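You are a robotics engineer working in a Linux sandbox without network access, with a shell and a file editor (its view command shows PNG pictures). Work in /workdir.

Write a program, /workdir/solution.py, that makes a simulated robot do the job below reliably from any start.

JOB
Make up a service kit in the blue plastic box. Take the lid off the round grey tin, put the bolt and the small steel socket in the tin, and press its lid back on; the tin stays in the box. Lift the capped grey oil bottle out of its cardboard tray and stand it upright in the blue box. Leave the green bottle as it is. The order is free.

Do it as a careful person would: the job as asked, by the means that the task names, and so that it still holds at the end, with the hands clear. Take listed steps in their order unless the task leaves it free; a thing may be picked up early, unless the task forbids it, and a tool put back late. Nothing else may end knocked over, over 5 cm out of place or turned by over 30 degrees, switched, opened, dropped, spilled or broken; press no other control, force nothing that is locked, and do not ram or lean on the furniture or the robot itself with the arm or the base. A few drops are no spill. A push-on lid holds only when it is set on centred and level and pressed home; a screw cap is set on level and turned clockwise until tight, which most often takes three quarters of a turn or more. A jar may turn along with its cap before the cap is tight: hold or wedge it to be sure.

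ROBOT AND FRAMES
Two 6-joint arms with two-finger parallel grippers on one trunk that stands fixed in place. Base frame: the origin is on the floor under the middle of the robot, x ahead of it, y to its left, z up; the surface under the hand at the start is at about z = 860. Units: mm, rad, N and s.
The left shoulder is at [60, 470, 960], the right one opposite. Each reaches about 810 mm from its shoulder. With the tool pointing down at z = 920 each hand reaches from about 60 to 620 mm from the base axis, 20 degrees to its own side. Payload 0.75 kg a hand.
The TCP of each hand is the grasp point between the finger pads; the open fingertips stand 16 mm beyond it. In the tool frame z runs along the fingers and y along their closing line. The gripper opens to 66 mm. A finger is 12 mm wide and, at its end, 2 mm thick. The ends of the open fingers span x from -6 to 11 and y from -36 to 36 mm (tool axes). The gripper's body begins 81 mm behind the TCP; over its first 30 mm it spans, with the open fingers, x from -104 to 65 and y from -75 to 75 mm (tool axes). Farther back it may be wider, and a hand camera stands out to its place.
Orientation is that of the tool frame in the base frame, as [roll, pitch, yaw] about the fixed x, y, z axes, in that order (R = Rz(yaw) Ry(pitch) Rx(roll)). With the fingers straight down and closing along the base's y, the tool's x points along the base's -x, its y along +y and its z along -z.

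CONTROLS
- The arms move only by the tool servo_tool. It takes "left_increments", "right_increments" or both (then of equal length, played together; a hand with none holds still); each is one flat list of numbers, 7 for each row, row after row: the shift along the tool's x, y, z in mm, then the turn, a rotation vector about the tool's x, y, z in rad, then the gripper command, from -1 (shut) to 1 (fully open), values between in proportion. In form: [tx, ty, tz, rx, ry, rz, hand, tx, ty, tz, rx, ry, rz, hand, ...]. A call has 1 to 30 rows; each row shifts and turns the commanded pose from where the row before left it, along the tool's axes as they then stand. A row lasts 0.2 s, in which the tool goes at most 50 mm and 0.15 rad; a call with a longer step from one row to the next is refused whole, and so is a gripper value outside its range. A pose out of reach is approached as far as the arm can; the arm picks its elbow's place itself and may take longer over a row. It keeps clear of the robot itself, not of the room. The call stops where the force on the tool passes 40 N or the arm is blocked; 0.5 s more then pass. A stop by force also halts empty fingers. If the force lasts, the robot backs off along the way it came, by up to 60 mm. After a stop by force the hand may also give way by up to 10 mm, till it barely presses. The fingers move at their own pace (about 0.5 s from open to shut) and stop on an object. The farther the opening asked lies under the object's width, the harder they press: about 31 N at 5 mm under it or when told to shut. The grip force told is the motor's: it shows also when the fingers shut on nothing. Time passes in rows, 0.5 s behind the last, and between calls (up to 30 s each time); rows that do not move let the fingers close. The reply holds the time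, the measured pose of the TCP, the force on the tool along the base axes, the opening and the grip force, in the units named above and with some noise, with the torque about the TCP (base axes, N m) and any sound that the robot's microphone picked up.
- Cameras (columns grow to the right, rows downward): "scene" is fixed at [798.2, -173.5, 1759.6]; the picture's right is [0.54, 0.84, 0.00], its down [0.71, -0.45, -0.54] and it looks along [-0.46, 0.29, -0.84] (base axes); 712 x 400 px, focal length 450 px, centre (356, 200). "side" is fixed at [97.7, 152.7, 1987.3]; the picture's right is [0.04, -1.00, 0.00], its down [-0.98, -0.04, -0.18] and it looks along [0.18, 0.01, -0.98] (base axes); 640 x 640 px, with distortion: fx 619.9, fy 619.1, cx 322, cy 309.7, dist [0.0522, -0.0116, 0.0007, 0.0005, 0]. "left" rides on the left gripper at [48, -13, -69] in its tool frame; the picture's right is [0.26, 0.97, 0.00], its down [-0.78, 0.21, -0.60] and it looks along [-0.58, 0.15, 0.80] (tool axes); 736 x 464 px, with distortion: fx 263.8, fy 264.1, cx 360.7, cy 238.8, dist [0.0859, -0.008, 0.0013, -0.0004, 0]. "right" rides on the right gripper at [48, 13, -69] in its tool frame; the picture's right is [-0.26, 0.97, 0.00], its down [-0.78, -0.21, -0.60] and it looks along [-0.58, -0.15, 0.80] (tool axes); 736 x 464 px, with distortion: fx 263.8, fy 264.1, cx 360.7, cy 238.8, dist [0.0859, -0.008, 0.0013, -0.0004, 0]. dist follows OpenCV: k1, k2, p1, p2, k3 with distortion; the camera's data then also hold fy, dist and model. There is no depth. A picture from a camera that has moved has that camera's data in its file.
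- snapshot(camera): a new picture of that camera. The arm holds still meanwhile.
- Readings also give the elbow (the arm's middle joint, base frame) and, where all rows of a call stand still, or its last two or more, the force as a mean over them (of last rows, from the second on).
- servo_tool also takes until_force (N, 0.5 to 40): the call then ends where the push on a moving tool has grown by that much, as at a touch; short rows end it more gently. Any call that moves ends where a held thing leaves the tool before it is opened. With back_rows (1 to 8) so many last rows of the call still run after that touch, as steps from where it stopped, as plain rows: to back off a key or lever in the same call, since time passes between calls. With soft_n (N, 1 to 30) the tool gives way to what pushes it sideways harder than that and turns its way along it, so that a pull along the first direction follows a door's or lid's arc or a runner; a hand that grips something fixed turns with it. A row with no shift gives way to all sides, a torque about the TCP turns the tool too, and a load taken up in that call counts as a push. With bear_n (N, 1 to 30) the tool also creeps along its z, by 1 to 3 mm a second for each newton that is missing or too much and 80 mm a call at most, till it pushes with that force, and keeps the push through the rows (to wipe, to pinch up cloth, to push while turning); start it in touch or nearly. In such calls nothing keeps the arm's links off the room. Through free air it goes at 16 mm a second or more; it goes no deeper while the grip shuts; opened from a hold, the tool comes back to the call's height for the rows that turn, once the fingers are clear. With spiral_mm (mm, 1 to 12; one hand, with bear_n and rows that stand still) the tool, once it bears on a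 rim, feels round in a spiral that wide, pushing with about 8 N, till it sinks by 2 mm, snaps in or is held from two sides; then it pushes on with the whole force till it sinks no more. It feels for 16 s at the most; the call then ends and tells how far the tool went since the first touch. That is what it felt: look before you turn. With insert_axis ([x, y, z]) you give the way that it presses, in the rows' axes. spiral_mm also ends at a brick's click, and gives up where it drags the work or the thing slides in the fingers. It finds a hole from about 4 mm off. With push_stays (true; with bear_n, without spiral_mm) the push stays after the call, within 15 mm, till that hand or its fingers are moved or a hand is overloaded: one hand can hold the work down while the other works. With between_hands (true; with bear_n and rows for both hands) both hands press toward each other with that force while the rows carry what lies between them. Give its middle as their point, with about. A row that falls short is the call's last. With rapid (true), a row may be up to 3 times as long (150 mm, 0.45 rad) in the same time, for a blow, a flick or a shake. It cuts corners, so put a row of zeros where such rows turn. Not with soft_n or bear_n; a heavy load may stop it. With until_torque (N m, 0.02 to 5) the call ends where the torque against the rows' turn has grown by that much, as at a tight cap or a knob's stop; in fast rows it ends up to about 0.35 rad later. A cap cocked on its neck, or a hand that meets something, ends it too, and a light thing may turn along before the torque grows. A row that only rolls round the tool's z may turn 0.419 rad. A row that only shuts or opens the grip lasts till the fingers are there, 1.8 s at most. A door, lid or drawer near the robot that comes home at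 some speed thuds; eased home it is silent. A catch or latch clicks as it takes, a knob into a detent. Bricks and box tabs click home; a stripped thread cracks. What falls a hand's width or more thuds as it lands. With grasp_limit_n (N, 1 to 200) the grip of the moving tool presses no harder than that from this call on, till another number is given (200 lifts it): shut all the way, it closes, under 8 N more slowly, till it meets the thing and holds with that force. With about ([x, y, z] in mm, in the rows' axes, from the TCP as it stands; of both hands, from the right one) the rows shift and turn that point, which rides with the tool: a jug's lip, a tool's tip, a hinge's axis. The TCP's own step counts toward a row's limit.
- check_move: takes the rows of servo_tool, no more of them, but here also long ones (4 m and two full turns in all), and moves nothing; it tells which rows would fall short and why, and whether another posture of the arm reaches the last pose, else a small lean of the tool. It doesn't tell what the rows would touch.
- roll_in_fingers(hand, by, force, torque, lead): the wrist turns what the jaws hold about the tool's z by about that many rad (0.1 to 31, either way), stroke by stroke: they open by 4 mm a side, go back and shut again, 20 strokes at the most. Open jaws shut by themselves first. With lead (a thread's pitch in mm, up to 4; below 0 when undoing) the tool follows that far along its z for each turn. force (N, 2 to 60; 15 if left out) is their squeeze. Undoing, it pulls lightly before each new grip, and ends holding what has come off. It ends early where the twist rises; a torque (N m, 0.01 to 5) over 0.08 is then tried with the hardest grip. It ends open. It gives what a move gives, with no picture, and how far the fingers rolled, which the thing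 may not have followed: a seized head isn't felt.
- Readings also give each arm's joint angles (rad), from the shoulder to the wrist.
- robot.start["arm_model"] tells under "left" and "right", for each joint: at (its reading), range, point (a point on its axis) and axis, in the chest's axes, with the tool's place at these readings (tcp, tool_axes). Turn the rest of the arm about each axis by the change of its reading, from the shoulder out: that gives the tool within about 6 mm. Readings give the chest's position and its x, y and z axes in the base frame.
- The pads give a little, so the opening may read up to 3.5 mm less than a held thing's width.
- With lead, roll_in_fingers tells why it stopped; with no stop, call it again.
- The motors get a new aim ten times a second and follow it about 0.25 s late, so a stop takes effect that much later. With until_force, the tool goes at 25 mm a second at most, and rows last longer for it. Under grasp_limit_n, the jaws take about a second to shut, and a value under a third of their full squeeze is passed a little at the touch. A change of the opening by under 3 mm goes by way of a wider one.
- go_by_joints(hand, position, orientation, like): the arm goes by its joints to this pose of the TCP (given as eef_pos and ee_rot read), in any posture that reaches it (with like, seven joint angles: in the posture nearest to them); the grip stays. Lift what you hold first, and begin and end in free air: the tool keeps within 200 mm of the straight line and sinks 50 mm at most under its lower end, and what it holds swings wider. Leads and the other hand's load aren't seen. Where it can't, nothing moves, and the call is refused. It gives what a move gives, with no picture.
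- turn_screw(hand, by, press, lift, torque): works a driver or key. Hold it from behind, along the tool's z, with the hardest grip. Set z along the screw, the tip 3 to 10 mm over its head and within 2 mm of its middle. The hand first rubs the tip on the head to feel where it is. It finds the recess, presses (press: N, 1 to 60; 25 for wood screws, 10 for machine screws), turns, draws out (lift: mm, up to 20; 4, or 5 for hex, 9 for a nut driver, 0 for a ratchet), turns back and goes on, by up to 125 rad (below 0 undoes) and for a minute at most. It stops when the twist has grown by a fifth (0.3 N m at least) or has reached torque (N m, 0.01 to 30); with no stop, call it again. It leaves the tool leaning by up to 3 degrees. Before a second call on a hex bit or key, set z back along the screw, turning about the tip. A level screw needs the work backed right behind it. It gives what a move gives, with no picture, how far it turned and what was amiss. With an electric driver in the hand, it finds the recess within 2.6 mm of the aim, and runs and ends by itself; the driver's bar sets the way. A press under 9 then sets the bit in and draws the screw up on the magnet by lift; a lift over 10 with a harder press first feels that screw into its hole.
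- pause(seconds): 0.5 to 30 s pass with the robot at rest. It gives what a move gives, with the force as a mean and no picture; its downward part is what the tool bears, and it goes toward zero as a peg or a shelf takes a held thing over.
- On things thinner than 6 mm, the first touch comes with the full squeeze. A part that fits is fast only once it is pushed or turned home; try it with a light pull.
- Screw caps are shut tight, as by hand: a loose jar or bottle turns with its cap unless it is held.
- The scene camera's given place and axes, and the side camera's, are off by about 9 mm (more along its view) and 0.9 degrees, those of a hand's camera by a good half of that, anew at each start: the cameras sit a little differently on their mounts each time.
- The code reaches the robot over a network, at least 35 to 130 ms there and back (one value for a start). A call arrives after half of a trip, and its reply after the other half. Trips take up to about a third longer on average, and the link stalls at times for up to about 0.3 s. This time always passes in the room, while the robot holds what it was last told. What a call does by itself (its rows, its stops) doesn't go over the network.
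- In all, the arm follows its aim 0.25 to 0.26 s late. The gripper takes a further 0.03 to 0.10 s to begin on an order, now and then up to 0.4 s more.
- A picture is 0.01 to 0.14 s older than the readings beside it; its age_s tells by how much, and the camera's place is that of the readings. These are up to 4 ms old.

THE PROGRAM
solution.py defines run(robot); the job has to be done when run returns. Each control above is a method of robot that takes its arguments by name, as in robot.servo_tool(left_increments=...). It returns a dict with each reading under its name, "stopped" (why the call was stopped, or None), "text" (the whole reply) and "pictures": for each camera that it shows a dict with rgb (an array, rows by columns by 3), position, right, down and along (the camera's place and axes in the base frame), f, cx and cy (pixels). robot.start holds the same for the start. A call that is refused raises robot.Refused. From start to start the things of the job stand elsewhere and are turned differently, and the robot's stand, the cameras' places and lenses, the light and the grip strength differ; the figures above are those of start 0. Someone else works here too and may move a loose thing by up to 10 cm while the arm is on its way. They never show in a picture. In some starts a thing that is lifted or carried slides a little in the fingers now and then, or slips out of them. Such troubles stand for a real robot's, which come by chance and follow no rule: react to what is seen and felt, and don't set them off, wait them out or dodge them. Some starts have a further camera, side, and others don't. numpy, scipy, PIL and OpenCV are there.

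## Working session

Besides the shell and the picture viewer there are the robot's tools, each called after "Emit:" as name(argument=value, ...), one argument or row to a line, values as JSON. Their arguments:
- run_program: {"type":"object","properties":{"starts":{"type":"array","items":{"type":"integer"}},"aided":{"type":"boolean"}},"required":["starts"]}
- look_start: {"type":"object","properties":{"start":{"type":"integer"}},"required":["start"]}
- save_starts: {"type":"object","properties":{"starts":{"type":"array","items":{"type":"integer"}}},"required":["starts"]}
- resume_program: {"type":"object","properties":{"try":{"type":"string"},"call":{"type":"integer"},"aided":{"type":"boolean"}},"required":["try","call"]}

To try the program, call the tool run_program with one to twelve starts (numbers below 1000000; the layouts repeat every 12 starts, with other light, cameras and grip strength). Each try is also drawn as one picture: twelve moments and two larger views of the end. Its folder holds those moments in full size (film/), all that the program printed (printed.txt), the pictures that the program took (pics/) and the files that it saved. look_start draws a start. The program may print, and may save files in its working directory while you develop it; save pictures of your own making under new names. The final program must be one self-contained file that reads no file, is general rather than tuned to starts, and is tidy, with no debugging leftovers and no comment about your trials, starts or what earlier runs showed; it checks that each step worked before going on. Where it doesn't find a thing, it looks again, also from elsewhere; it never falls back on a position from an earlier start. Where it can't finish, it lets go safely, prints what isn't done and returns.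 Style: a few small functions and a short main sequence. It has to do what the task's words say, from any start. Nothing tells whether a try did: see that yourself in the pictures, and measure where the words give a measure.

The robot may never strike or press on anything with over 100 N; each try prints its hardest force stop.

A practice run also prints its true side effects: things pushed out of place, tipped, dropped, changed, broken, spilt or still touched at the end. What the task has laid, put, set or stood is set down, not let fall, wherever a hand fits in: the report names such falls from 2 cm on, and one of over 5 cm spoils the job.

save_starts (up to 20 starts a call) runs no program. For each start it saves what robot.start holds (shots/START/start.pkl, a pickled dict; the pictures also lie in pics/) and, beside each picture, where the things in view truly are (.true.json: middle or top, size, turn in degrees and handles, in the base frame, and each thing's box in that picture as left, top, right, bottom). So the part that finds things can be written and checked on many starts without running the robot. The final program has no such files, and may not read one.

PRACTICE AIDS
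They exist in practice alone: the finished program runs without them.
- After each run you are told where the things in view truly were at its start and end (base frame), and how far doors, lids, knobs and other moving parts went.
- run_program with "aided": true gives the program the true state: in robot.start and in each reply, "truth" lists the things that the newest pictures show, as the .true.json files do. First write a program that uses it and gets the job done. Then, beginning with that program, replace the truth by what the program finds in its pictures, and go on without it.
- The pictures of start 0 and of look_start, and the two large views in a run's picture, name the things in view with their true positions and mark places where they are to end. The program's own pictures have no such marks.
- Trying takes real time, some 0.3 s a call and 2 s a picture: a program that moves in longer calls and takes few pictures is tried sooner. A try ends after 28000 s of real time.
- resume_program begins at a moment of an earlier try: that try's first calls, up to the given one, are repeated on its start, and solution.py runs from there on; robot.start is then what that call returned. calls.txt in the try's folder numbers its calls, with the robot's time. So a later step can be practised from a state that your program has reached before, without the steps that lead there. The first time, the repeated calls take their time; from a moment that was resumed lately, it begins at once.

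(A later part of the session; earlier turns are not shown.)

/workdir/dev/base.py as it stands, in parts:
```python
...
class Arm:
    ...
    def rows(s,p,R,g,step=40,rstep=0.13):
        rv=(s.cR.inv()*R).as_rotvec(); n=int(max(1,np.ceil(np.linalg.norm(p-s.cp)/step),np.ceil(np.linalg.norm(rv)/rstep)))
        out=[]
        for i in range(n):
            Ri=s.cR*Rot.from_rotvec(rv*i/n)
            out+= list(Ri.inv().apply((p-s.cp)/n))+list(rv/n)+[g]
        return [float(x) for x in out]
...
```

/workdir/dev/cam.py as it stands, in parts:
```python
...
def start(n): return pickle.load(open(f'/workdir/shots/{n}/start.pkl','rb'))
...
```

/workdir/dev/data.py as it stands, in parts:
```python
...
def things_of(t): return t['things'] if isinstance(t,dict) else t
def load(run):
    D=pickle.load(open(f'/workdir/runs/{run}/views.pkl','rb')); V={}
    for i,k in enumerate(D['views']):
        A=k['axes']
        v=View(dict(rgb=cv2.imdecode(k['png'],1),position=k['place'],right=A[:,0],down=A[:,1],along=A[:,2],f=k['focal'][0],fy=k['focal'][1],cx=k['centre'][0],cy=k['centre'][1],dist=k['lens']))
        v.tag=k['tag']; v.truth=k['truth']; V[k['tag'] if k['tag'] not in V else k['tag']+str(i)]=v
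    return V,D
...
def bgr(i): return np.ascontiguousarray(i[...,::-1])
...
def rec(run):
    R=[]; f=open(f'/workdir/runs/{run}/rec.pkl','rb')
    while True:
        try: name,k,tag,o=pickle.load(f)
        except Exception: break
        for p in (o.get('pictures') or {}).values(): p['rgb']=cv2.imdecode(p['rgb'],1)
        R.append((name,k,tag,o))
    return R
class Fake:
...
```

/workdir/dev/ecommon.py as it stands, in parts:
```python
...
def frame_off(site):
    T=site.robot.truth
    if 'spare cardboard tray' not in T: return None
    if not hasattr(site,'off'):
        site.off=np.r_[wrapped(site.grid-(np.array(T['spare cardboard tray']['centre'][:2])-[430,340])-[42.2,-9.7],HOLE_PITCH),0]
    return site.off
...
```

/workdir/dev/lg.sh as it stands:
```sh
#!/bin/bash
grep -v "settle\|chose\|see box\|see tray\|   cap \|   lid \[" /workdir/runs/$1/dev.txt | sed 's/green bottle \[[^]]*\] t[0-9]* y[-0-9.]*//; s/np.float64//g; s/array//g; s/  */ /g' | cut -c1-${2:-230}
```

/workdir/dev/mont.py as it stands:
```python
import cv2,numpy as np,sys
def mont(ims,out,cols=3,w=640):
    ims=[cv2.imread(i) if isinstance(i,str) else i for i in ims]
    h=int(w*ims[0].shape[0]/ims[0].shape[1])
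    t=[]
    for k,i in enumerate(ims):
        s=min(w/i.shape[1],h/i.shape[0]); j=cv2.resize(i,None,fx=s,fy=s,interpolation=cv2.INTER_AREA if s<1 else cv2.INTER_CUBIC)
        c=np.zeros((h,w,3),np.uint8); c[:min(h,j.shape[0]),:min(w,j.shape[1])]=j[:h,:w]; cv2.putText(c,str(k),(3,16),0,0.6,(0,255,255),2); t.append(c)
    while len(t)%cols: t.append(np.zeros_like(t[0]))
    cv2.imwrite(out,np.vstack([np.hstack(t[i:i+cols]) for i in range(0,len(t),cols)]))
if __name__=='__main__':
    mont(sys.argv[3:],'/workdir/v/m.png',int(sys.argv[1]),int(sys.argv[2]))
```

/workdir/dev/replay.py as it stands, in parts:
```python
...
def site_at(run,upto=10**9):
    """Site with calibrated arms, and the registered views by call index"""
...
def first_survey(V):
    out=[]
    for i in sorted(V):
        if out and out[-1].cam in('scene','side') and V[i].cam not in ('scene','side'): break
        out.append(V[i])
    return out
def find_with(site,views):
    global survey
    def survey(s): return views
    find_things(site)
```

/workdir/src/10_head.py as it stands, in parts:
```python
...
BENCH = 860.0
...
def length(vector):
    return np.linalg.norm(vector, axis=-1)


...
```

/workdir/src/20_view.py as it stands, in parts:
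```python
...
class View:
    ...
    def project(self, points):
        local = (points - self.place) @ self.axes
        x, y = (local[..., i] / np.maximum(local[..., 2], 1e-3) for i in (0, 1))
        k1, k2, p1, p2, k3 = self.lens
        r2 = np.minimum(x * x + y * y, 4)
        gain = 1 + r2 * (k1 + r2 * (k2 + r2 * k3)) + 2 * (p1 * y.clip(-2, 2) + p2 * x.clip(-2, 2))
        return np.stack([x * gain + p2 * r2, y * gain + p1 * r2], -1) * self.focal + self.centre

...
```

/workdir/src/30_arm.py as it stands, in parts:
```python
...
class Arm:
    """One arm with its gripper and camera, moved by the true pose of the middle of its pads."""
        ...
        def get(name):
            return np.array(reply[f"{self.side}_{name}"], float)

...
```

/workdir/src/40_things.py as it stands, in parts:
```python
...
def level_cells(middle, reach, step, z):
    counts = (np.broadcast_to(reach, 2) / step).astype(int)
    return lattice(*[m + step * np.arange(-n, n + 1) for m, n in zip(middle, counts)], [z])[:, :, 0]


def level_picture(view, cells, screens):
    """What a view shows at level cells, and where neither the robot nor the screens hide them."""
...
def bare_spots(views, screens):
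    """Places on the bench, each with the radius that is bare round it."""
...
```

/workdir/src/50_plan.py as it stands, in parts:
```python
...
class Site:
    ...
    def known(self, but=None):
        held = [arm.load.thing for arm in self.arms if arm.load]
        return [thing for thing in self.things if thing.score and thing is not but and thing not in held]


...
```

View /workdir/runs/015_start19/film.png

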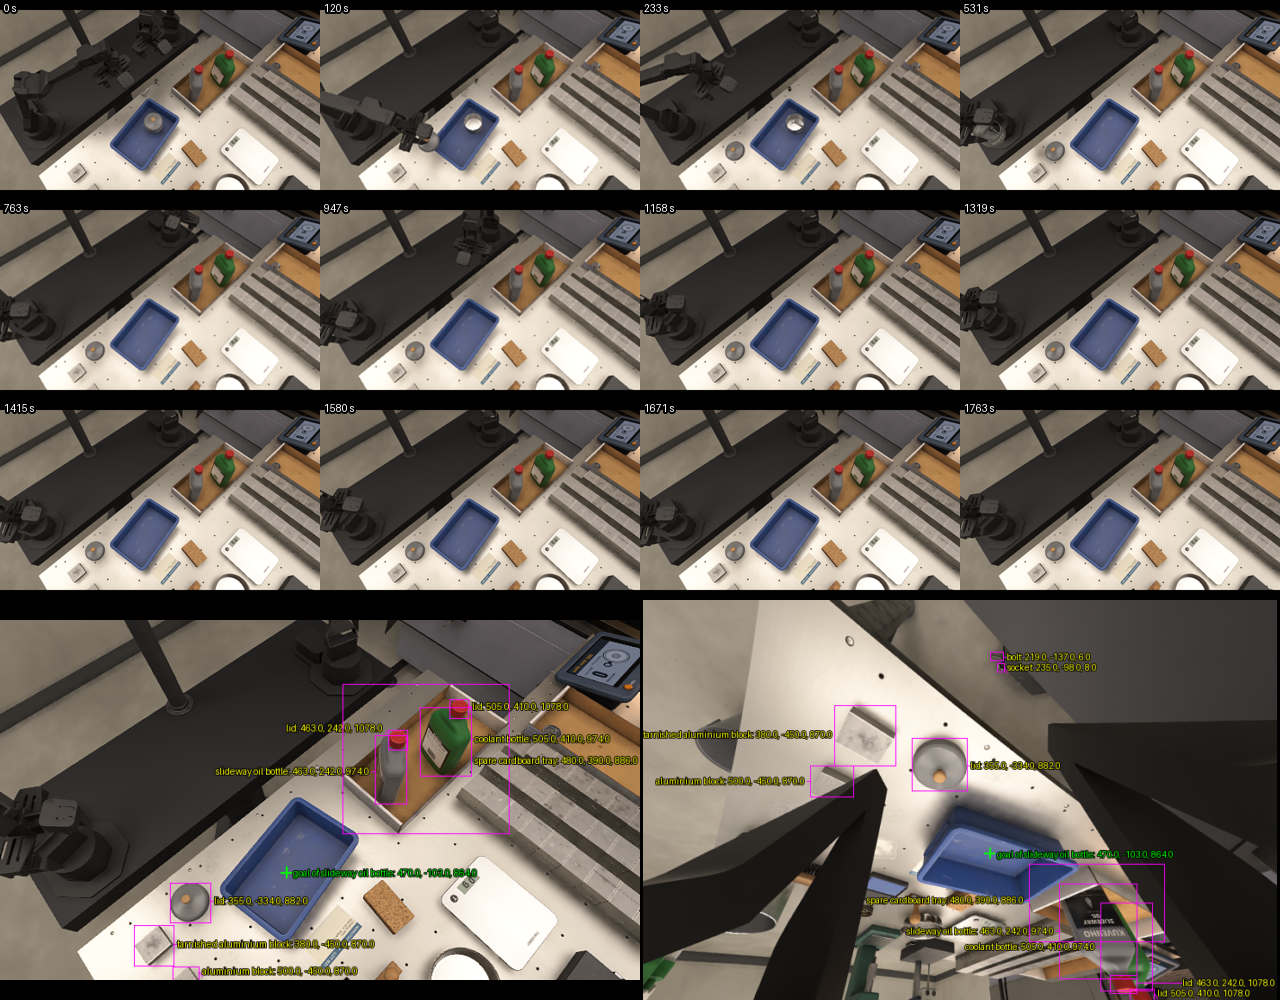

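```bash
cd /workdir && dev/lg.sh 015_start19 | sed -n '48,56p'; python3 - <<'EOF'
exec(open('/workdir/dev/data.py').read())
R=rec('015_start19'); t=0; ims=[]
k0=[i for i,(n,k,tag,o) in enumerate(R) if n=='servo_tool' and 17<o['right_width']<19 and o['right_grasp_force']>10 and o['time_s']>250][0]
for i in range(k0,k0+26):
    n,k,tag,o=R[i]
    if n=='servo_tool':
        key=[x for x in k if 'incr' in x][0]; s=key.split('_')[0]; rows=np.reshape(k[key],(-1,7))
        print(i,o['time_s'],len(rows),rows[:,:3].sum(0),o[s+'_eef_pos'],np.degrees(o[s+'_ee_rot']),'w',o[s+'_width'],'F',o[s+'_wrist_force'],o.get('heard'))
    else:
        print(i,'snap',[(t['name'],t['centre'],t['tilt']) for t in things_of(o['truth']) if t['name'] in('bolt tin','socket')]); ims.append(bgr(o['pictures'][k['camera']]['rgb']))
mont(ims[1:5],'/workdir/v/m.png',2,700)
EOF
```

```text
 hover tin (([-0.6, 0. , 0. ]), (0.4880516012936754))
 in tin [ 0.2 -1.1 -1.5] 16.0
 TRUTH hand [479. -30. 906.8] tin [471.2 -35.8 899. ] t0 y100.0 bolt [469.2 -14.8 874. ] t119 y15.0 socket [484.2 -25.8 883. ] t9 y-136.0
 see tin 1 [461.1 -40.8 864. ] 0.0 0.15 h 70 err [11.9 20. ]
TROUBLE the tin is not to be seen
 TRUTH hand None tin [449.2 -60.8 962. ] t5 y101.0 bolt [447.2 -42.8 937. ] t121 y18.0 socket [461.2 -53.8 944. ] t5 y-131.0
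 see tin 10 [501. 12.5 864. ] 0.0 0.09 h 70 err [294.8 419.2]
TROUBLE the tin is not to be seen
 TRUTH hand None tin [ 205.2 -406.8 1098. ] t13 y96.0 bolt [ 202.2 -390.8 1071. ] t124 y12.0 socket [ 230.2 -398.8 1074. ] t13 y-125.0
136 348.9 4 [0. 0. 0.] [280.2, 83.2, 889.2] [-176.7   23.2 -108.5] w 18.4 F [-3.2, -10.3, 3.9] None
137 351.4 9 [-23.2  -4.8 -43.9] [280.0, 83.2, 905.4] [-176.9   21.6 -108.6] w 17.8 F [-0.2, 0.0, -8.9] None
138 snap [('bolt tin', [466.0, -39.0, 899.0], 0), ('socket', [284.0, 83.0, 883.0], 1)]
139 354.5 10 [-29.9  -2.4 -71.8] [280.2, 83.6, 987.0] [-176.9   22.1 -108.9] w 17.8 F [-1.3, -4.2, -10.0] None
140 360.1 25 [  20.5 -218.5  -25. ] [451.6, -47.1, 1014.9] [-177.2   23.7 -130.2] w 17.8 F [8.4, 10.7, -1.0] None
141 361.7 5 [16.7  1.5 39.6] [451.4, -47.6, 990.5] [-177.2   23.9 -130.1] w 17.8 F [8.0, 9.5, 6.3] None
142 snap [('bolt tin', [466.0, -39.0, 899.0], 0), ('socket', [456.0, -48.0, 967.0], 2)]
143 363.0 2 [ 2.1 -0.7  5.5] [452.2, -49.2, 989.4] [-176.7   23.6 -129.9] w 17.8 F [-9.6, -9.9, -3.1] None
144 364.0 2 [0.9 0.3 4.8] [453.1, -48.4, 985.4] [-176.7   23.5 -129.8] w 17.8 F [-3.2, -2.6, 3.3] None
145 368.0 17 [-0.3  3.4 82.5] [474.4, -25.5, 906.6] [-176.7   22.9 -129.6] w 16.0 F [-12.6, -14.5, 0.7] None
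146 snap [('bolt tin', [466.0, -37.0, 899.0], 0), ('socket', [479.0, -27.0, 883.0], 9)]
147 374.4 4 [0. 0. 0.] [476.0, -24.6, 907.4] [-176.5   23.4 -130. ] w 22.0 F [-2.9, -2.8, 3.8] None
148 376.6 8 [ -3.4  -2.1 -57.1] [464.3, -37.4, 939.4] [-176.3   22.5 -130.1] w 28.0 F [16.9, 20.3, -0.7] None
149 378.5 5 [-23.   -3.4 -49.2] [463.5, -39.2, 982.0] [-176.2   21.6 -130.2] w 63.2 F [-0.3, 0.5, -12.3] None
150 379.9 4 [ 19.   -0.9 -21.9] [448.5, -54.7, 1002.4] [-177.1   17.7 -130.7] w 63.2 F [18.7, 22.4, 2.3] None
151 snap [('bolt tin', [444.0, -62.0, 962.0], 5), ('socket', [456.0, -55.0, 944.0], 5)]
152 snap [('bolt tin', [444.0, -62.0, 962.0], 5), ('socket', [456.0, -55.0, 944.0], 5)]
153 385.5 22 [  80.1  105.4 -139.9] [298.5, -83.1, 1125.4] [-177.5    0.5 -114.7] w 63.4 F [-2.6, -4.5, -13.8] None
154 snap [('bolt tin', [290.0, -103.0, 1089.0], 22), ('socket', [302.0, -93.0, 1065.0], 22)]
155 392.5 30 [110.2 -13.6   7.5] [227.6, -174.8, 1124.9] [-179.3   -3.  -153.8] w 63.4 F [9.8, 15.7, 9.2] None
156 393.5 2 [ 0.3 -0.2  0.1] [227.2, -174.9, 1124.2] [-179.2   -3.1 -154.1] w 63.4 F [7.3, 12.5, 3.8] None
157 snap [('bolt tin', [207.0, -186.0, 1090.0], 26), ('socket', [227.0, -188.0, 1062.0], 26)]
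158 399.7 26 [ -32.2 -138.9   -8. ] [278.2, -309.9, 1135.1] [179.6   2.8 165.7] w 63.6 F [10.7, 7.7, 8.8] None
159 snap [('bolt tin', [260.0, -305.0, 1097.0], 21), ('socket', [278.0, -320.0, 1071.0], 21)]
160 406.8 30 [ 70.4 -69.9 -10.1] [216.5, -398.2, 1139.7] [-177.8    7.3 -138.6] w 63.6 F [8.4, 5.8, 7.3] None
161 408.2 4 [ 2.2 -0.1  0.2] [214.3, -400.2, 1138.5] [-177.6    7.3 -137.3] w 63.6 F [8.4, 4.6, 5.7] None
```

View /workdir/v/m.png

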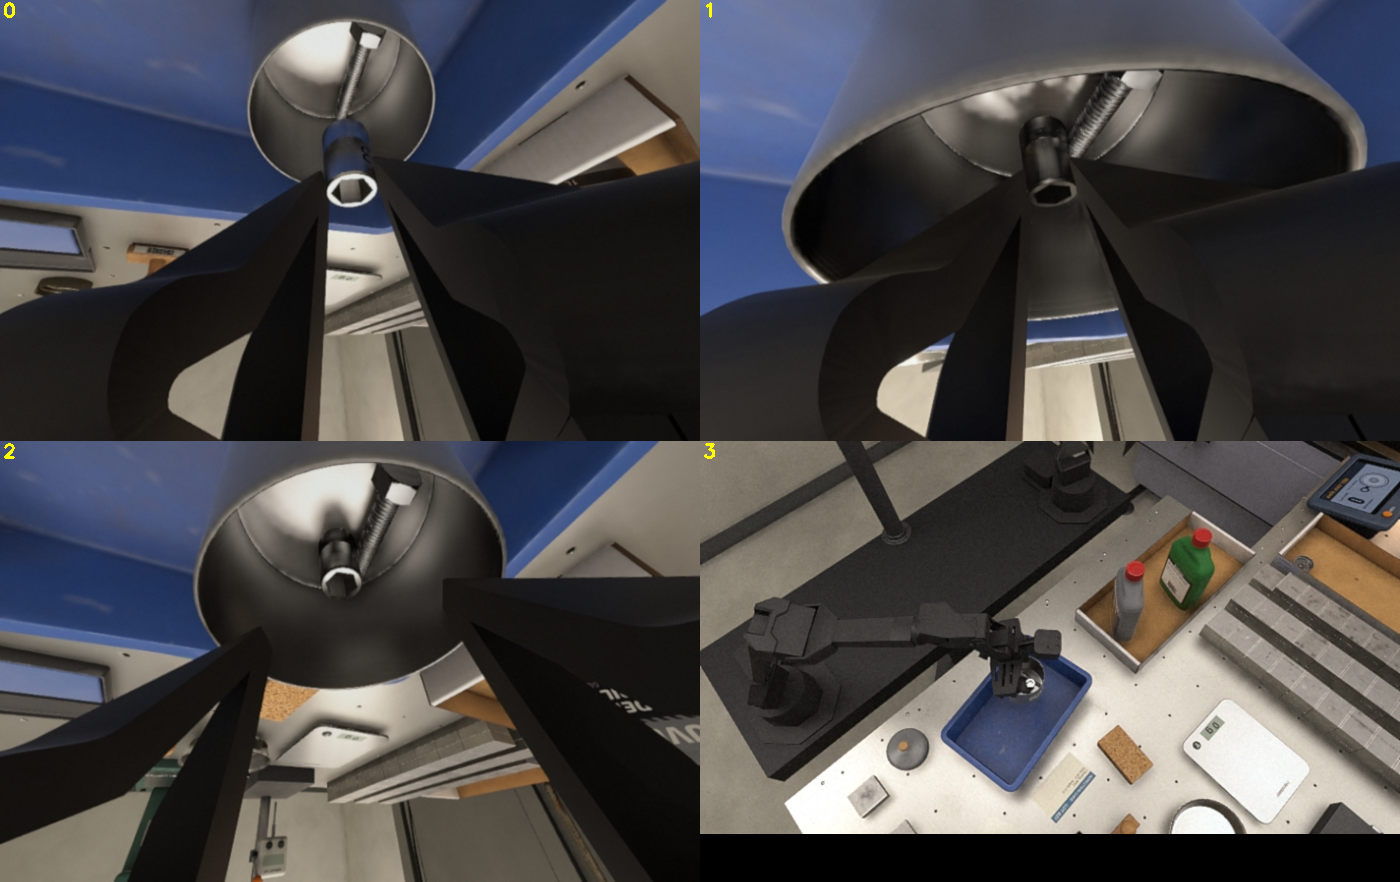

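```bash
cd /workdir && dev/lg.sh 015_start7 | sed -n '/seated/,$p' | head -22; python3 - <<'EOF'
exec(open('/workdir/dev/data.py').read())
R=rec('015_start7'); t=0; ims=[]
k0=[i for i,(n,k,tag,o) in enumerate(R) if n=='servo_tool' and 30<o['left_width']<40 and o['left_grasp_force']>10][0]
for i in range(k0,k0+22):
    n,k,tag,o=R[i]
    if n=='servo_tool':
        key=[x for x in k if 'incr' in x][0]; s=key.split('_')[0]; rows=np.reshape(k[key],(-1,7))
        print(i,o['time_s'],len(rows),rows[:,:3].sum(0),o[s+'_eef_pos'],np.degrees(o[s+'_ee_rot']),'w',o[s+'_width'],'F',o[s+'_wrist_force'],o.get('heard'),(o['stopped'] or '')[:30])
    else:
        print(i,'snap',[(t['name'],t['centre'],t['tilt']) for t in things_of(o['truth']) if t['name'] in('slideway oil bottle',)]); ims.append(bgr(o['pictures'][k['camera']]['rgb']))
mont(ims[:6],'/workdir/v/m.png',2,700)
EOF
```

```text
 seated [3.2 2.4 0. ] 0.85 snap
 TRUTH hand [ 460.8 -81.3 1022.8]
PICK oil bottle left [-29.3 85.9 0. ]
 see oil bottle 1 [467.5 243. 864. ] 0.0 0.79 h 220 err [0.5 1.4]
 refined [2.5 0. 4. ] 0.475
 gripped 35.0 [ 1.3 -0.9 0.4]
 lifted 35.0 [ 2. -1.8 18. ]
 TRUTH hand [ 472. 241.3 1101. ] oil bottle [466. 242.6 993. ] t2 y-44.0
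PUT oil bottle [ 484.7 -158.1 864. ] [ 485.4 -159.1 1079.1]
 heard None stopped in row 13 (left hand): the force on the tool passed its limit at 40 N (the readings are from after the stop); the commanded pose is now the measured one 421.8
TROUBLE the left arm stopped in row 13 (left hand): the force on the tool passed its limit at 40 N (the readings are from after the stop); the commanded pose is now the measured one
 TRUTH hand None oil bottle [ 499. -120.4 1067. ] t3 y-65.0
PUT oil bottle [470. 243. 868.] [ 471.1 242.5 1083.1]
 heard None stopped in row 13 (left hand): the force on the tool passed its limit at 40 N (the readings are from after the stop); the commanded pose is now the measured one 426.4
 heard thud None 429.6
TROUBLE the oil bottle is not to be seen
 TRUTH hand None tin [461. -31.4 899. ] t0 y100.0 lid [461. -31.4 941. ] t0 y100.0 bolt [468. -24.4 877. ] t0 y44.0 socket [478. -44.4 876. ] t90 y-128.0 oil bottle [ 546. -180.4 972. ] t56 y-67.0 box [ 475. -104.4 897. ] t0 y101.
TROUBLE the oil bottle is not to be seen
 TRUTH hand None
TROUBLE the oil bottle is not to be seen
 TRUTH hand None
TROUBLE the oil bottle is not to be seen
170 392.9 4 [0. 0. 0.] [459.5, 235.5, 1091.1] [162.7  87.7 132.5] w 35.0 F [-9.0, 3.5, -0.1] None 
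171 395.3 9 [-42.6   1.2  -5.9] [460.4, 234.8, 1108.9] [165.4  86.1 135.1] w 35.0 F [3.8, -3.9, -16.9] None 
172 snap [('slideway oil bottle', [462.0, 243.0, 993.0], 2)]
173 398.9 9 [-66.2   2.5  -4.7] [460.3, 236.4, 1173.7] [166.2  86.  135.8] w 35.0 F [2.6, -2.5, -16.9] None 
174 405.6 30 [-11.3 -36.   58.3] [484.3, 181.1, 1198.0] [165.3  86.7 131.4] w 35.2 F [-12.4, 7.5, -9.1] None 
175 412.1 30 [-24.8 -88.5 107.5] [515.1, 42.4, 1217.1] [158.6  87.  115.3] w 35.4 F [-17.3, 13.4, -13.2] None 
176 418.7 30 [  12.2 -107.    90.4] [498.2, -97.3, 1199.8] [154.2  87.1 102. ] w 35.4 F [-18.5, 27.5, -15.2] None 
177 421.8 30 [ 21.6 -65.7  35.7] [485.3, -133.9, 1179.9] [158.5  86.7 104. ] w 35.4 F [7.0, -9.3, 2.9] None stopped in row 13 (left hand):
178 snap [('slideway oil bottle', [495.0, -120.0, 1067.0], 3)]
179 426.4 30 [-27.5  51.  -37.4] [493.6, -128.7, 1163.3] [170.1  85.4 115.9] w 35.4 F [-2.1, 3.7, -3.1] None stopped in row 13 (left hand):
180 428.0 5 [ 1.4  1.4 -2.8] [493.1, -128.0, 1163.4] [165.7  86.3 111.5] w 35.4 F [20.2, -26.1, 11.6] None 
181 429.6 4 [0. 0. 0.] [492.9, -128.3, 1157.4] [167.7  85.7 113.5] w 47.4 F [11.1, -17.5, 4.6] thud 
182 431.8 8 [ -5.8   0.1 -45.8] [471.3, -94.5, 1154.0] [169.  85. 115.] w 47.4 F [16.9, -23.3, 3.8] None 
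183 438.6 30 [-140.8    8.3   -9.3] [286.9, -306.6, 1157.1] [-178.5    2.6 -120.6] w 65.9 F [-8.1, -7.6, -13.2] None 
184 445.2 30 [-160.3  105.9   37.8] [268.6, -117.9, 1119.1] [-177.    -0.4 -113.6] w 65.9 F [-8.8, -16.9, -11.8] None 
185 446.6 4 [-1.8  2.   0.8] [266.9, -114.4, 1118.4] [-176.9   -0.3 -113.6] w 65.9 F [-4.5, -9.8, -5.4] None 
186 snap [('slideway oil bottle', [542.0, -180.0, 972.0], 56)]
187 453.1 28 [111.6 -27.6  -6.1] [213.6, -210.1, 1120.7] [-178.4   -3.6 -153.7] w 65.9 F [7.5, 14.2, 10.2] None 
188 snap [('slideway oil bottle', [542.0, -180.0, 972.0], 56)]
189 459.6 27 [ -31.5 -144.5   -4.8] [263.7, -350.6, 1130.5] [-179.3    1.6  166. ] w 65.9 F [8.9, 8.0, 10.5] None 
190 snap [('slideway oil bottle', [542.0, -180.0, 972.0], 56)]
191 466.6 30 [ 63.8 -66.6  -9.1] [206.9, -432.6, 1137.1] [-179.     5.3 -142.6] w 65.9 F [7.5, 4.2, 9.1] None 
```

View /workdir/v/m.png

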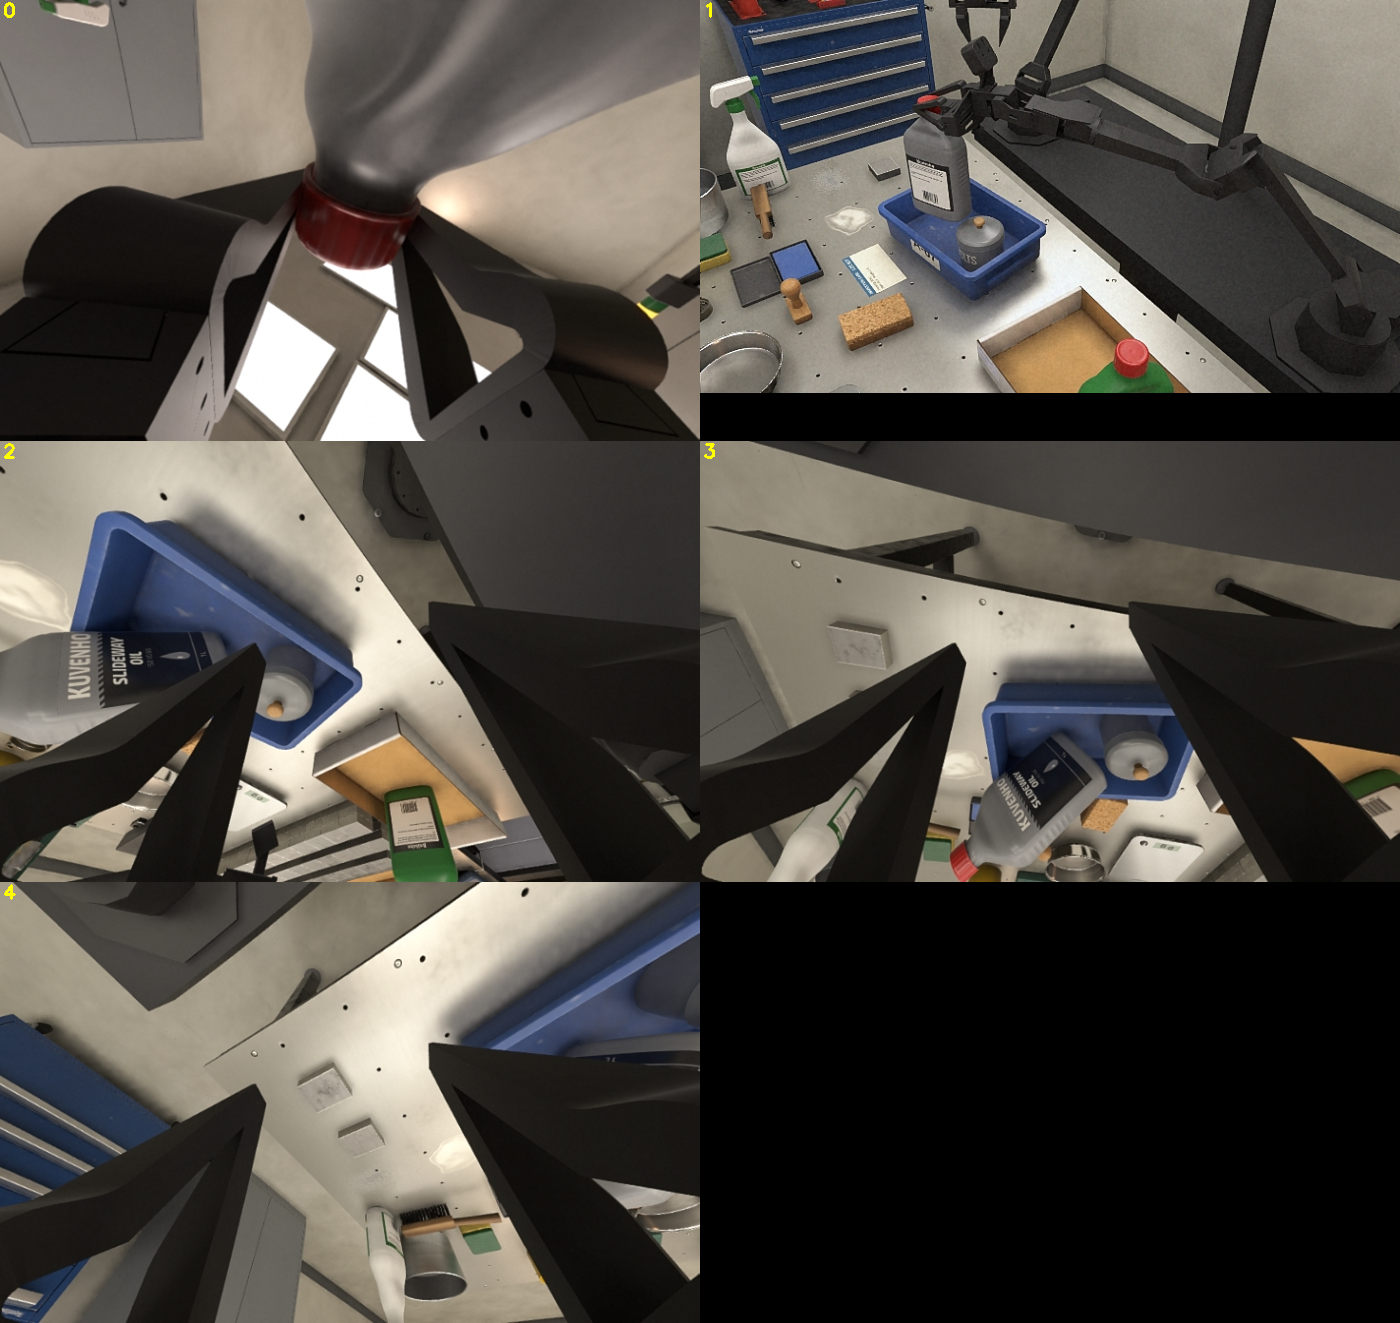

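```bash
cd /workdir && dev/lg.sh 015_start1 200 | grep -v "see tin\|covered\|TRUTH hand None *$" | sed -n '/PICK bolt/,$p' | head -64
```

```text
PICK bolt right [137.2 30.7 -11.4]
 see bolt 1 [240.5 107.5 860. ] 493.0 0.29 h 7.5 err [1.6 1.1]
TROUBLE the bolt is not where it was
 see bolt 10 [239.5 106.5 860. ] 321.0 0.47 h 7.5 err [0.6 0.1]
 see socket 10 [285.5 189. 860. ] 0.0 0.62 h 28 err [ 0.6 -0.4]
PICK bolt right [137.2 30.7 -11.4]
 see bolt 1 [241. 106.5 860. ] 502.0 0.25 h 7.5 err [2.1 0.1]
TROUBLE the bolt is not where it was
 see bolt 10 [240. 106.5 860. ] 321.0 0.38 h 7.5 err [1.1 0.1]
 see socket 10 [285.5 189.5 860. ] 0.0 0.55 h 28 err [0.6 0.1]
PICK bolt right [137.2 30.7 -11.4]
 see bolt 1 [240. 107.5 860. ] 494.0 0.3 h 7.5 err [1.1 1.1]
TROUBLE the bolt is not where it was
 see bolt 10 [240. 106.5 860. ] 322.0 0.44 h 7.5 err [1.1 0.1]
 see socket 10 [285. 189. 860.] 0.0 0.63 h 28 err [ 0.1 -0.4]
PICK bolt right [138.6 30.7 -11.4]
 see bolt 1 [241. 107.5 860. ] 499.0 0.26 h 7.5 err [2.1 1.1]
TROUBLE the bolt is not where it was
 see bolt 10 [240. 106.5 860. ] 321.0 0.43 h 7.5 err [1.1 0.1]
 see socket 10 [285. 190. 860.] 0.0 0.63 h 28 err [0.1 0.6]
PICK bolt right [137.2 30.7 -11.4]
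 see bolt 1 [241. 107.5 860. ] 492.0 0.28 h 7.5 err [2.1 1.1]
TROUBLE the bolt is not where it was
 see bolt 10 [240. 106.5 860. ] 322.0 0.32 h 7.5 err [1.1 0.1]
 see socket 10 [285.5 189.5 860. ] 0.0 0.63 h 28 err [0.6 0.1]
PICK bolt right [138.6 30.7 -11.4]
 see bolt 1 [241.5 107.5 860. ] 497.0 0.27 h 7.5 err [2.6 1.1]
TROUBLE the bolt is not where it was
 see bolt 10 [240. 106.5 860. ] 322.0 0.44 h 7.5 err [1.1 0.1]
 see socket 10 [285. 189. 860.] 0.0 0.72 h 28 err [ 0.1 -0.4]
PICK socket right [179.2 36. -11.4]
 see socket 1 [285. 187.5 860. ] 0.0 0.71 h 28 err [ 0.1 -1.9]
 see socket 1 [312.5 157. 860. ] 0.0 0.14 h 28 err [ 25.6 -118.4]
TROUBLE the socket is not where it was
 TRUTH hand None socket [286.9 275.4 874. ] t0 y163.0
 see bolt 10 [240. 106.5 860. ] 321.0 0.46 h 7.5 err [1.1 0.1]
 see socket 10 [287.5 276. 860. ] 0.0 0.65 h 28 err [0.6 0.6]
PICK socket left [-6.1 5.7 0. ]
 see socket 1 [287. 276. 860.] 0.0 0.74 h 28 err [0.1 0.6]
 see socket 1 [287.5 275.5 860. ] 0.0 0.83 h 28 err [0.6 0.1]
 gripped 16.0 [ 0.6 -0.2 1.9]
 lifted 16.0 [ 0.7 -0.3 29.5]
 TRUTH hand [287.2 275.3 919.4] socket [288.9 275.4 903. ] t0 y174.0
PUT socket [270. 0. 860.] [269.7 0.9 890.4]
 TRUTH hand [269.2 0.9 901.8] socket [269.9 -0.6 885. ] t0 y114.0
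 down [ 1.8 -2.3 0.5] [-0.5 -0.2 -0.2] [ 2.6 -9.9 16.7] 16.0
 TRUTH hand [271.5 -1.4 890.9] socket [271.9 -2.6 874. ] t0 y114.0
 TRUTH hand [270.5 2.8 925. ]
PICK socket right [65.9 0. 0. ]
 see socket 1 [271. -4.5 860. ] -60.0 0.71 h 28 err [-0.9 -1.9]
 see socket 1 [271. -3.5 860. ] -60.0 0.71 h 28 err [-0.9 -0.9]
 gripped 16.0 [-0.5 1.1 -0.2]
 lifted 16.0 [ 1.4 -0.2 24.4]
 TRUTH hand [272.4 -3.7 914.4] socket [273.9 -1.6 899. ] t0 y128.0
 hover tin (([-1.1, 0. , 0. ]), (0.44056513912217343))
 in tin [-0.2 -1.8 6. ] 16.0
 TRUTH hand [ 451.6 -131.5 912.1] socket [ 454.9 -129.6 897. ] t4 y103.0
 TRUTH hand [ 442.7 -138.8 1010.5] tin [ 450.9 -130.6 899. ] t0 y-90.0 socket [ 457.9 -128.6 882. ] t0 y106.0
PICK lid right [24.5 5.7 0. ]
 see lid 1 [ 319.9 -351.2 860. ] 0.0 0.88 h 40 err [-0. 0.4]
 see lid 1 [ 319.9 -351.2 860. ] 0.0 0.91 h 40 err [-0. 0.4]
 gripped 19.5 [-0.8 -0.6 -0.5]
 lifted 19.5 [-0.4 -1.5 29.9]
 TRUTH hand [ 318.9 -353. 936.4] lid [ 319.9 -352.6 913. ] t0 y-106.0
```

```bash
cd /workdir && python3 - <<'EOF'
exec(open('/workdir/dev/data.py').read())
D=[]
for f in sorted(glob.glob('/workdir/runs/01[345]_*/rec.pkl')):
    fh=open(f,'rb')
    while True:
        try: n,k,tag,o=pickle.load(fh)
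        except Exception: break
        if n=='servo_tool':
            s=[x for x in k if 'incr' in x][0].split('_')[0]
            D.append((o[s+'_joint angles'][3],length(np.array(o[s+'_wrist_force'])[:2]),length(np.array(o[s+'_wrist_force'])),s=='left',o[s+'_joint angles'][5]))
    if '015_start7' in f: print([(round(d[0],2),round(d[2])) for d in D[-400:] if d[3] and d[0]<1.0])
D=np.array(D)
for a in np.arange(0.3,2.0,0.1):
    m=(D[:,0]>=a)&(D[:,0]<a+0.1)
    if m.any(): print(round(a,1),m.sum(),np.percentile(D[m,2],[50,90,100]))
S=pickle.load(open('/workdir/shots/0/start.pkl','rb'))
import types
a=Arm(types.SimpleNamespace(robot=Fake(S)),'left'); t,_,p,h=a.upright
print(length(p[[2,4]]-p[[1,2]]),length(t-p[4]),np.arcsin((p[2]-p[1])[0]/length(p[2]-p[1])))
EOF
cat > dev/r5.py <<'EOF'
exec(open('/workdir/dev/replay.py').read())
site,V,R=site_at('015_start1',80)
ids=sorted(V); print([(i,V[i].cam) for i in ids])
off=frame_off(site); b=np.array(site.robot.truth['bolt']['centre'])+off
v=[V[i] for i in ids if V[i].cam=='right' and length(V[i].hand[0]-b)<170][0]
print(v.i,v.place-b,v.project(b))
rgb,seen=level_picture(v,level_cells(b,60,0.25,867.5),[]); rgb=rgb.copy(); rgb[~seen]//=2
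mont([bgr(v.rgb),bgr(rgb)],'/workdir/v/m.png',2,736)
EOF
python3 dev/r5.py
```

```text
[(0.8, 26), (0.73, 28), (0.87, 31), (1.0, 8), (0.91, 12), (0.95, 19), (0.95, 10), (0.95, 9), (0.97, 20), (0.96, 6), (0.85, 36), (0.7, 12), (0.74, 5), (0.78, 35), (0.79, 21), (0.95, 28), (0.97, 25), (0.81, 19), (0.88, 27), (0.81, 12)]
0.4 1 [30.8 30.8 30.8]
0.5 1 [36.7 36.7 36.7]
0.6 1 [12.5 12.5 12.5]
0.7 31 [19.6 29.8 35. ]
0.8 54 [19.4 29.4 36.5]
0.9 229 [22.2 27.  35.4]
1.0 354 [17.6 25.7 33.7]
1.1 362 [12.5 23.6 32.7]
1.2 246 [11.7 23.5 30.1]
1.3 145 [18.2 21.9 28.1]
1.4 190 [16.9 19.8 23.7]
1.5 126 [15.8 18.3 24.9]
1.6 139 [14.6 17.1 20.4]
1.7 48 [15.3 17.6 19.4]
1.8 312 [12.2 14.5 18.3]
1.9 90 [12.2 14.9 16.6]
[305.8 300.1] 199.7149339725877 0.19587383383596207
[(2, 'right'), (4, 'right'), (6, 'right'), (9, 'right'), (11, 'left'), (13, 'left'), (15, 'left'), (18, 'left'), (19, 'scene'), (20, 'side'), (24, 'right'), (29, 'right'), (35, 'right'), (40, 'right'), (42, 'right'), (44, 'right'), (48, 'right'), (52, 'right'), (54, 'right'), (57, 'right'), (58, 'scene'), (61, 'right'), (63, 'right'), (65, 'right'), (68, 'right'), (72, 'left'), (74, 'left'), (76, 'left'), (79, 'left'), (80, 'scene')]
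57 [  80.5 -119.6  137.1] [362.3 140.3]
```

View /workdir/v/m.png

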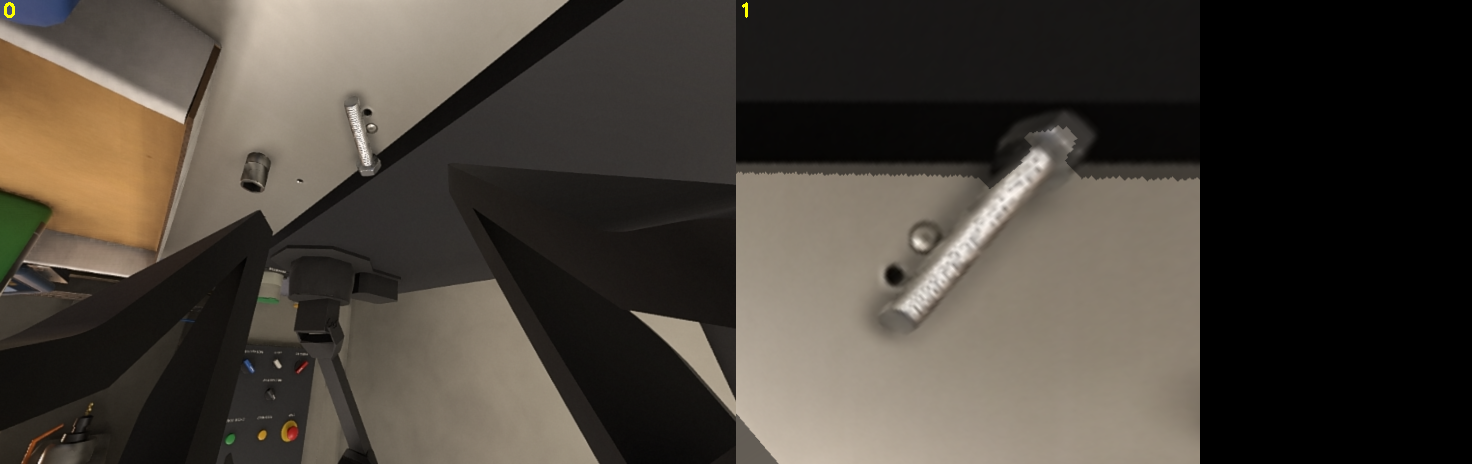

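```bash
cd /workdir && dev/lg.sh 015_start1 220 | grep -v "see tin\|covered\|TRUTH hand None *$" | sed -n '/PUT lid \[ 45/,$p' | head -34; echo ======; dev/lg.sh 015_start5 200 | sed -n '/PICK socket/,/in tin/p' | head -30; echo =====;  dev/lg.sh 015_start10 200 | sed -n '/PICK bolt/,/in tin/p' | head -20; echo ====; dev/lg.sh 015_start23 240 | sed -n '/PICK bolt/,/in tin/p' | head -20
```

```text
PUT lid [ 450.2 -131.7 920. ] [ 449.1 -132.7 966.3]
 TRUTH hand [ 449.1 -132.8 989. ] lid [ 450.9 -132.6 965. ] t0 y-90.0
 down [2. 0.4 0.8] [ 1.2 -1.8 0.2] [10.1 10.2 20. ] 18.7
 TRUTH hand [ 451.1 -132.3 967.1] tin [ 450.9 -126.6 899. ] t0 y-90.0 lid [ 451.9 -129.6 946. ] t7 y-90.0 socket [ 457.9 -124.6 882. ] t0 y106.0
 TRUTH hand [ 444.3 -137.5 1011.2] tin [ 449.9 -127.6 899. ] t0 y-92.0 lid [ 449.9 -127.6 943. ] t0 y-94.0 socket [ 457.9 -126.6 882. ] t0 y103.0
 seated [-0.3 4.1 1.6] 0.825 
 TRUTH hand [ 454.7 -156.4 1028.2]
TROUBLE the lid is not home
 see bolt 10 [240. 106.5 860. ] 321.0 0.39 h 7.5 err [1.1 0.1]
PICK lid right [41.3 5.7 0. ]
 see lid 1 [ 449.9 -127.3 921.2] 0.0 0.86 h 40 err [0. 0.3]
 see lid 1 [ 449.9 -127.3 921.2] 0.0 0.91 h 40 err [0. 0.3]
 gripped 19.1 [-0.5 -0.8 -0.2]
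 lifted 19.1 [ 0.5 0.2 27.8]
 TRUTH hand [ 449.9 -127.5 995.5] tin [ 449.9 -128.6 899. ] t0 y-92.0 lid [ 450.9 -127.6 971. ] t0 y-94.0
PUT lid [ 320. -350. 860.] [ 318.2 -350.8 905.9]
 TRUTH hand [ 318.3 -351.5 921.2] lid [ 318.9 -351.6 898. ] t0 y-110.0
 down [ 0.9 0.1 -1. ] [ 0.2 -0.5 0. ] [ 0.5 -0.3 22.9] 19.1
 TRUTH hand [ 319.2 -350.7 904.9] lid [ 319.9 -350.6 882. ] t0 y-110.0
 TRUTH hand [ 315.3 -352.4 949.3]
PICK lid right [24.7 5.7 0. ]
 see lid 1 [ 320. -350.5 860. ] -16.0 0.87 h 40 err [0.1 0.1]
 see lid 1 [ 320. -350.5 860. ] -16.0 0.91 h 40 err [0.1 0.1]
 gripped 19.1 [-0.5 0.7 -0.9]
 lifted 19.1 [-0.5 -0.8 29.6]
 TRUTH hand [ 318.8 -351.6 936.1] lid [ 319.9 -351.6 913. ] t0 y-110.0 socket [ 457.9 -127.6 882. ] t0 y103.0
PUT lid [ 450.5 -128.3 920. ] [ 450. -128.8 965.7]
 TRUTH hand [ 449.7 -128.3 986.5] lid [ 450.9 -128.6 963. ] t1 y-94.0
 heard snap None 1440.6
 down [ 2.4 2.2 -0.9] [ 1.5 -1.6 -0.1] [ 6. 6.1 20.4] 19.1
 TRUTH hand [ 452.4 -126.6 964.7] tin [ 452.9 -126.6 899. ] t0 y-92.0 lid [ 452.9 -126.6 942. ] t1 y-94.0
 TRUTH hand [ 449. -128.9 1007.8] tin [ 453.9 -125.6 899. ] t0 y-92.0 lid [ 453.9 -125.6 942. ] t0 y-94.0
 seated [3.3 2.7 0.3] 0.9 snap
 TRUTH hand [ 452.7 -153. 1033.1]
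======
PICK socket right [44.2 34.8 5.7]
 see socket 1 [402.5 131. 860. ] 0.0 0.82 h 28 err [0.7 0.6]
 see socket 1 [402.5 131. 860. ] 0.0 0.84 h 28 err [0.7 0.6]
 gripped 16.1 [ 0.2 1.2 -0.3]
 lifted 16.1 [ 1.5 -0.5 23.9]
 TRUTH hand [400.4 126. 912.1] tin [ 441.8 -176.6 899. ] t0 y-88.0 socket [402.8 129.4 899. ] t7 y162.0 box [ 439.8 -116.6 897. ] t0 y-88.0
TROUBLE there is no free way for the right hand
 TRUTH hand None
 see tin 10 [ 440.4 -177.2 864. ] 0.0 0.52 h 70 err [-1.3 -1.7]
 see socket 10 [405.5 135.5 860. ] 0.0 0.53 h 28 err [-2.3 0.1]
 see tin 1 [ 442.7 -176.1 864. ] 0.0 0.74 h 70 err [ 0.9 -0.5]
 covered 996
PICK socket left [-67.7 18.1 5.7]
 see socket 1 [406. 135.5 860. ] 0.0 0.56 h 28 err [-1.8 0.1]
 see socket 1 [406.5 134. 860. ] 0.0 0.69 h 28 err [-1.3 -1.4]
 gripped 16.1 [0.4 0.8 0.8]
 lifted 16.1 [-1.6 2.1 23.2]
 TRUTH hand [404.5 133.1 912.7] tin [ 441.8 -175.6 899. ] t0 y-88.0 socket [403.8 136.4 897. ] t3 y162.0 box [ 439.8 -115.6 897. ] t0 y-88.0
PUT socket [270. 0. 860.] [267.9 -0.7 889.4]
 TRUTH hand [268.1 -0.4 902.4] socket [270.8 1.4 887. ] t4 y104.0
 down [ 0.8 -1. -0.3] [-0.2 -0.3 0.1] [-0.1 -5.4 11.7] 16.1
 TRUTH hand [268.7 -1.8 889. ] socket [270.8 -0.6 874. ] t4 y104.0
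 TRUTH hand [256.4 -8.2 923.5] socket [271.8 -0.6 874. ] t0 y104.0
PICK socket right [31.5 0. 0. ]
 see socket 1 [269. -1.5 860. ] -59.0 0.63 h 28 err [-2.8 -0.9]
 see socket 1 [269.5 -1.5 860. ] -59.0 0.77 h 28 err [-2.3 -0.9]
 gripped 15.9 [1. 1.8 1.6]
 lifted 15.9 [-0.1 1.3 25.7]
 TRUTH hand [269.4 -0.2 915.7] socket [270.8 0.4 898. ] t1 y92.0
 hover tin (([-1.1, -0.6, 0. ]), (0.43125068609424044))
=====
PICK bolt right [-37.5 0. 0. ]
 see bolt 1 [ 321. -105. 860.] 504.0 0.41 h 7.5 err [-0.5 -0.1]
 see bolt 1 [299.5 -87. 860. ] 787.0 0.1 h 7.5 err [ 1. 66.9]
TROUBLE the bolt is not where it was
 TRUTH hand None bolt [ 298.5 -153.9 869. ] t0 y-175.0
 see tin 10 [ 497.3 -125.1 864. ] 0.0 0.62 h 70 err [-0.2 -1.2]
 see bolt 10 [ 299. -154.5 860. ] 187.0 0.41 h 7.5 err [ 0.5 -0.6]
 see socket 10 [355. -45.5 860. ] 0.0 0.66 h 28 err [0.5 0.4]
 see tin 1 [ 499. -124.5 864. ] 0.0 0.82 h 70 err [ 1.5 -0.6]
 covered 0
PICK bolt right [6.6 0. 0. ]
 see bolt 1 [ 299.5 -155. 860. ] 187.0 0.49 h 7.5 err [ 1. -1.1]
 see bolt 1 [ 298.5 -155. 860. ] 185.0 0.5 h 7.5 err [-0. -1.1]
 gripped 8.6 [-0.3 -0.3 -0.2]
 lifted 8.6 [-0.6 -0.8 25.8]
 TRUTH hand [ 300.9 -155.5 903.3] bolt [ 298.5 -154.9 895. ] t1 y-174.0
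 hover tin (([-0.6, 0. , 0. ]), (0.5709063473986081))
 in tin [0.2 0.1 8.1] 8.6
====
PICK bolt right [106.8 5.7 0. ]
 see bolt 1 [ 309. -129.5 860. ] 466.0 0.56 h 7.5 err [-0.7 1.5]
 see bolt 1 [ 309.5 -130. 860. ] 825.0 0.51 h 7.5 err [-0.2 1. ]
 gripped 8.3 [ 0.3 -0.9 -1.4]
 lifted 8.3 [-0.7 -1.5 24.5]
 TRUTH hand [ 309.3 -133.3 902.3] tin [ 455.7 -132. 899. ] t0 y-89.0 bolt [ 308.7 -131. 895. ] t2 y105.0 box [456.7 -72. 897. ] t0 y-89.0
 hover tin (([6.3, 0. , 0. ]), (0.4740475792495924))
 in tin [0.1 0.6 4.6] 8.3
```

```bash
cd /workdir && cat > dev/r6.py <<'EOF'
exec(open('/workdir/dev/replay.py').read())
site,V,R=site_at('015_start7',230)
ids=[i for i in sorted(V) if i>=186]; 
views=first_survey({i:V[i] for i in ids}); print([(v.i,v.cam) for v in views])
find_with(site,first_survey(V)); site.bolt.score=site.socket.score=0
places,rooms=bare_spots(views,site.known())
cells=level_cells((380,0),(260,480),1,BENCH)
acc=np.zeros(cells.shape); n=np.zeros(cells.shape[:2])+1e-3
for v in views:
    rgb,seen=level_picture(v,cells,site.known()); acc+=rgb*seen[...,None]; n+=seen
im=bgr((acc/n[...,None]).astype(np.uint8))
for p,r in zip(places,rooms):
    if r>40: cv2.circle(im,(int(p[1]+480),int(p[0]-120)),2,(0,0,255) if r>=68 else (0,255,255) if r>=55 else (255,0,0),-1)
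cv2.imwrite('/workdir/v/m.png',cv2.resize(im[::-1,::-1],None,fx=1.3,fy=1.3))
m=(places[:,1]>-100)&(places[:,1]<250)&(places[:,0]<550)
for i in np.argsort(-rooms*m)[:6]: print(places[i],rooms[i])
EOF
python3 dev/r6.py | grep -v "  see\|  cap\|  lid"
```

```text
[(186, 'right'), (188, 'right'), (190, 'right'), (193, 'right'), (197, 'left'), (199, 'left'), (201, 'left'), (204, 'left'), (205, 'scene'), (206, 'side'), (207, 'scene')]
[340.  90. 860.] 62.0
[340. 100. 860.] 62.0
[350.  90. 860.] 57.688820407423826
[350. 100. 860.] 57.30619512757761
[340.  80. 860.] 56.568542494923804
[340. 110. 860.] 55.17245689653489
```

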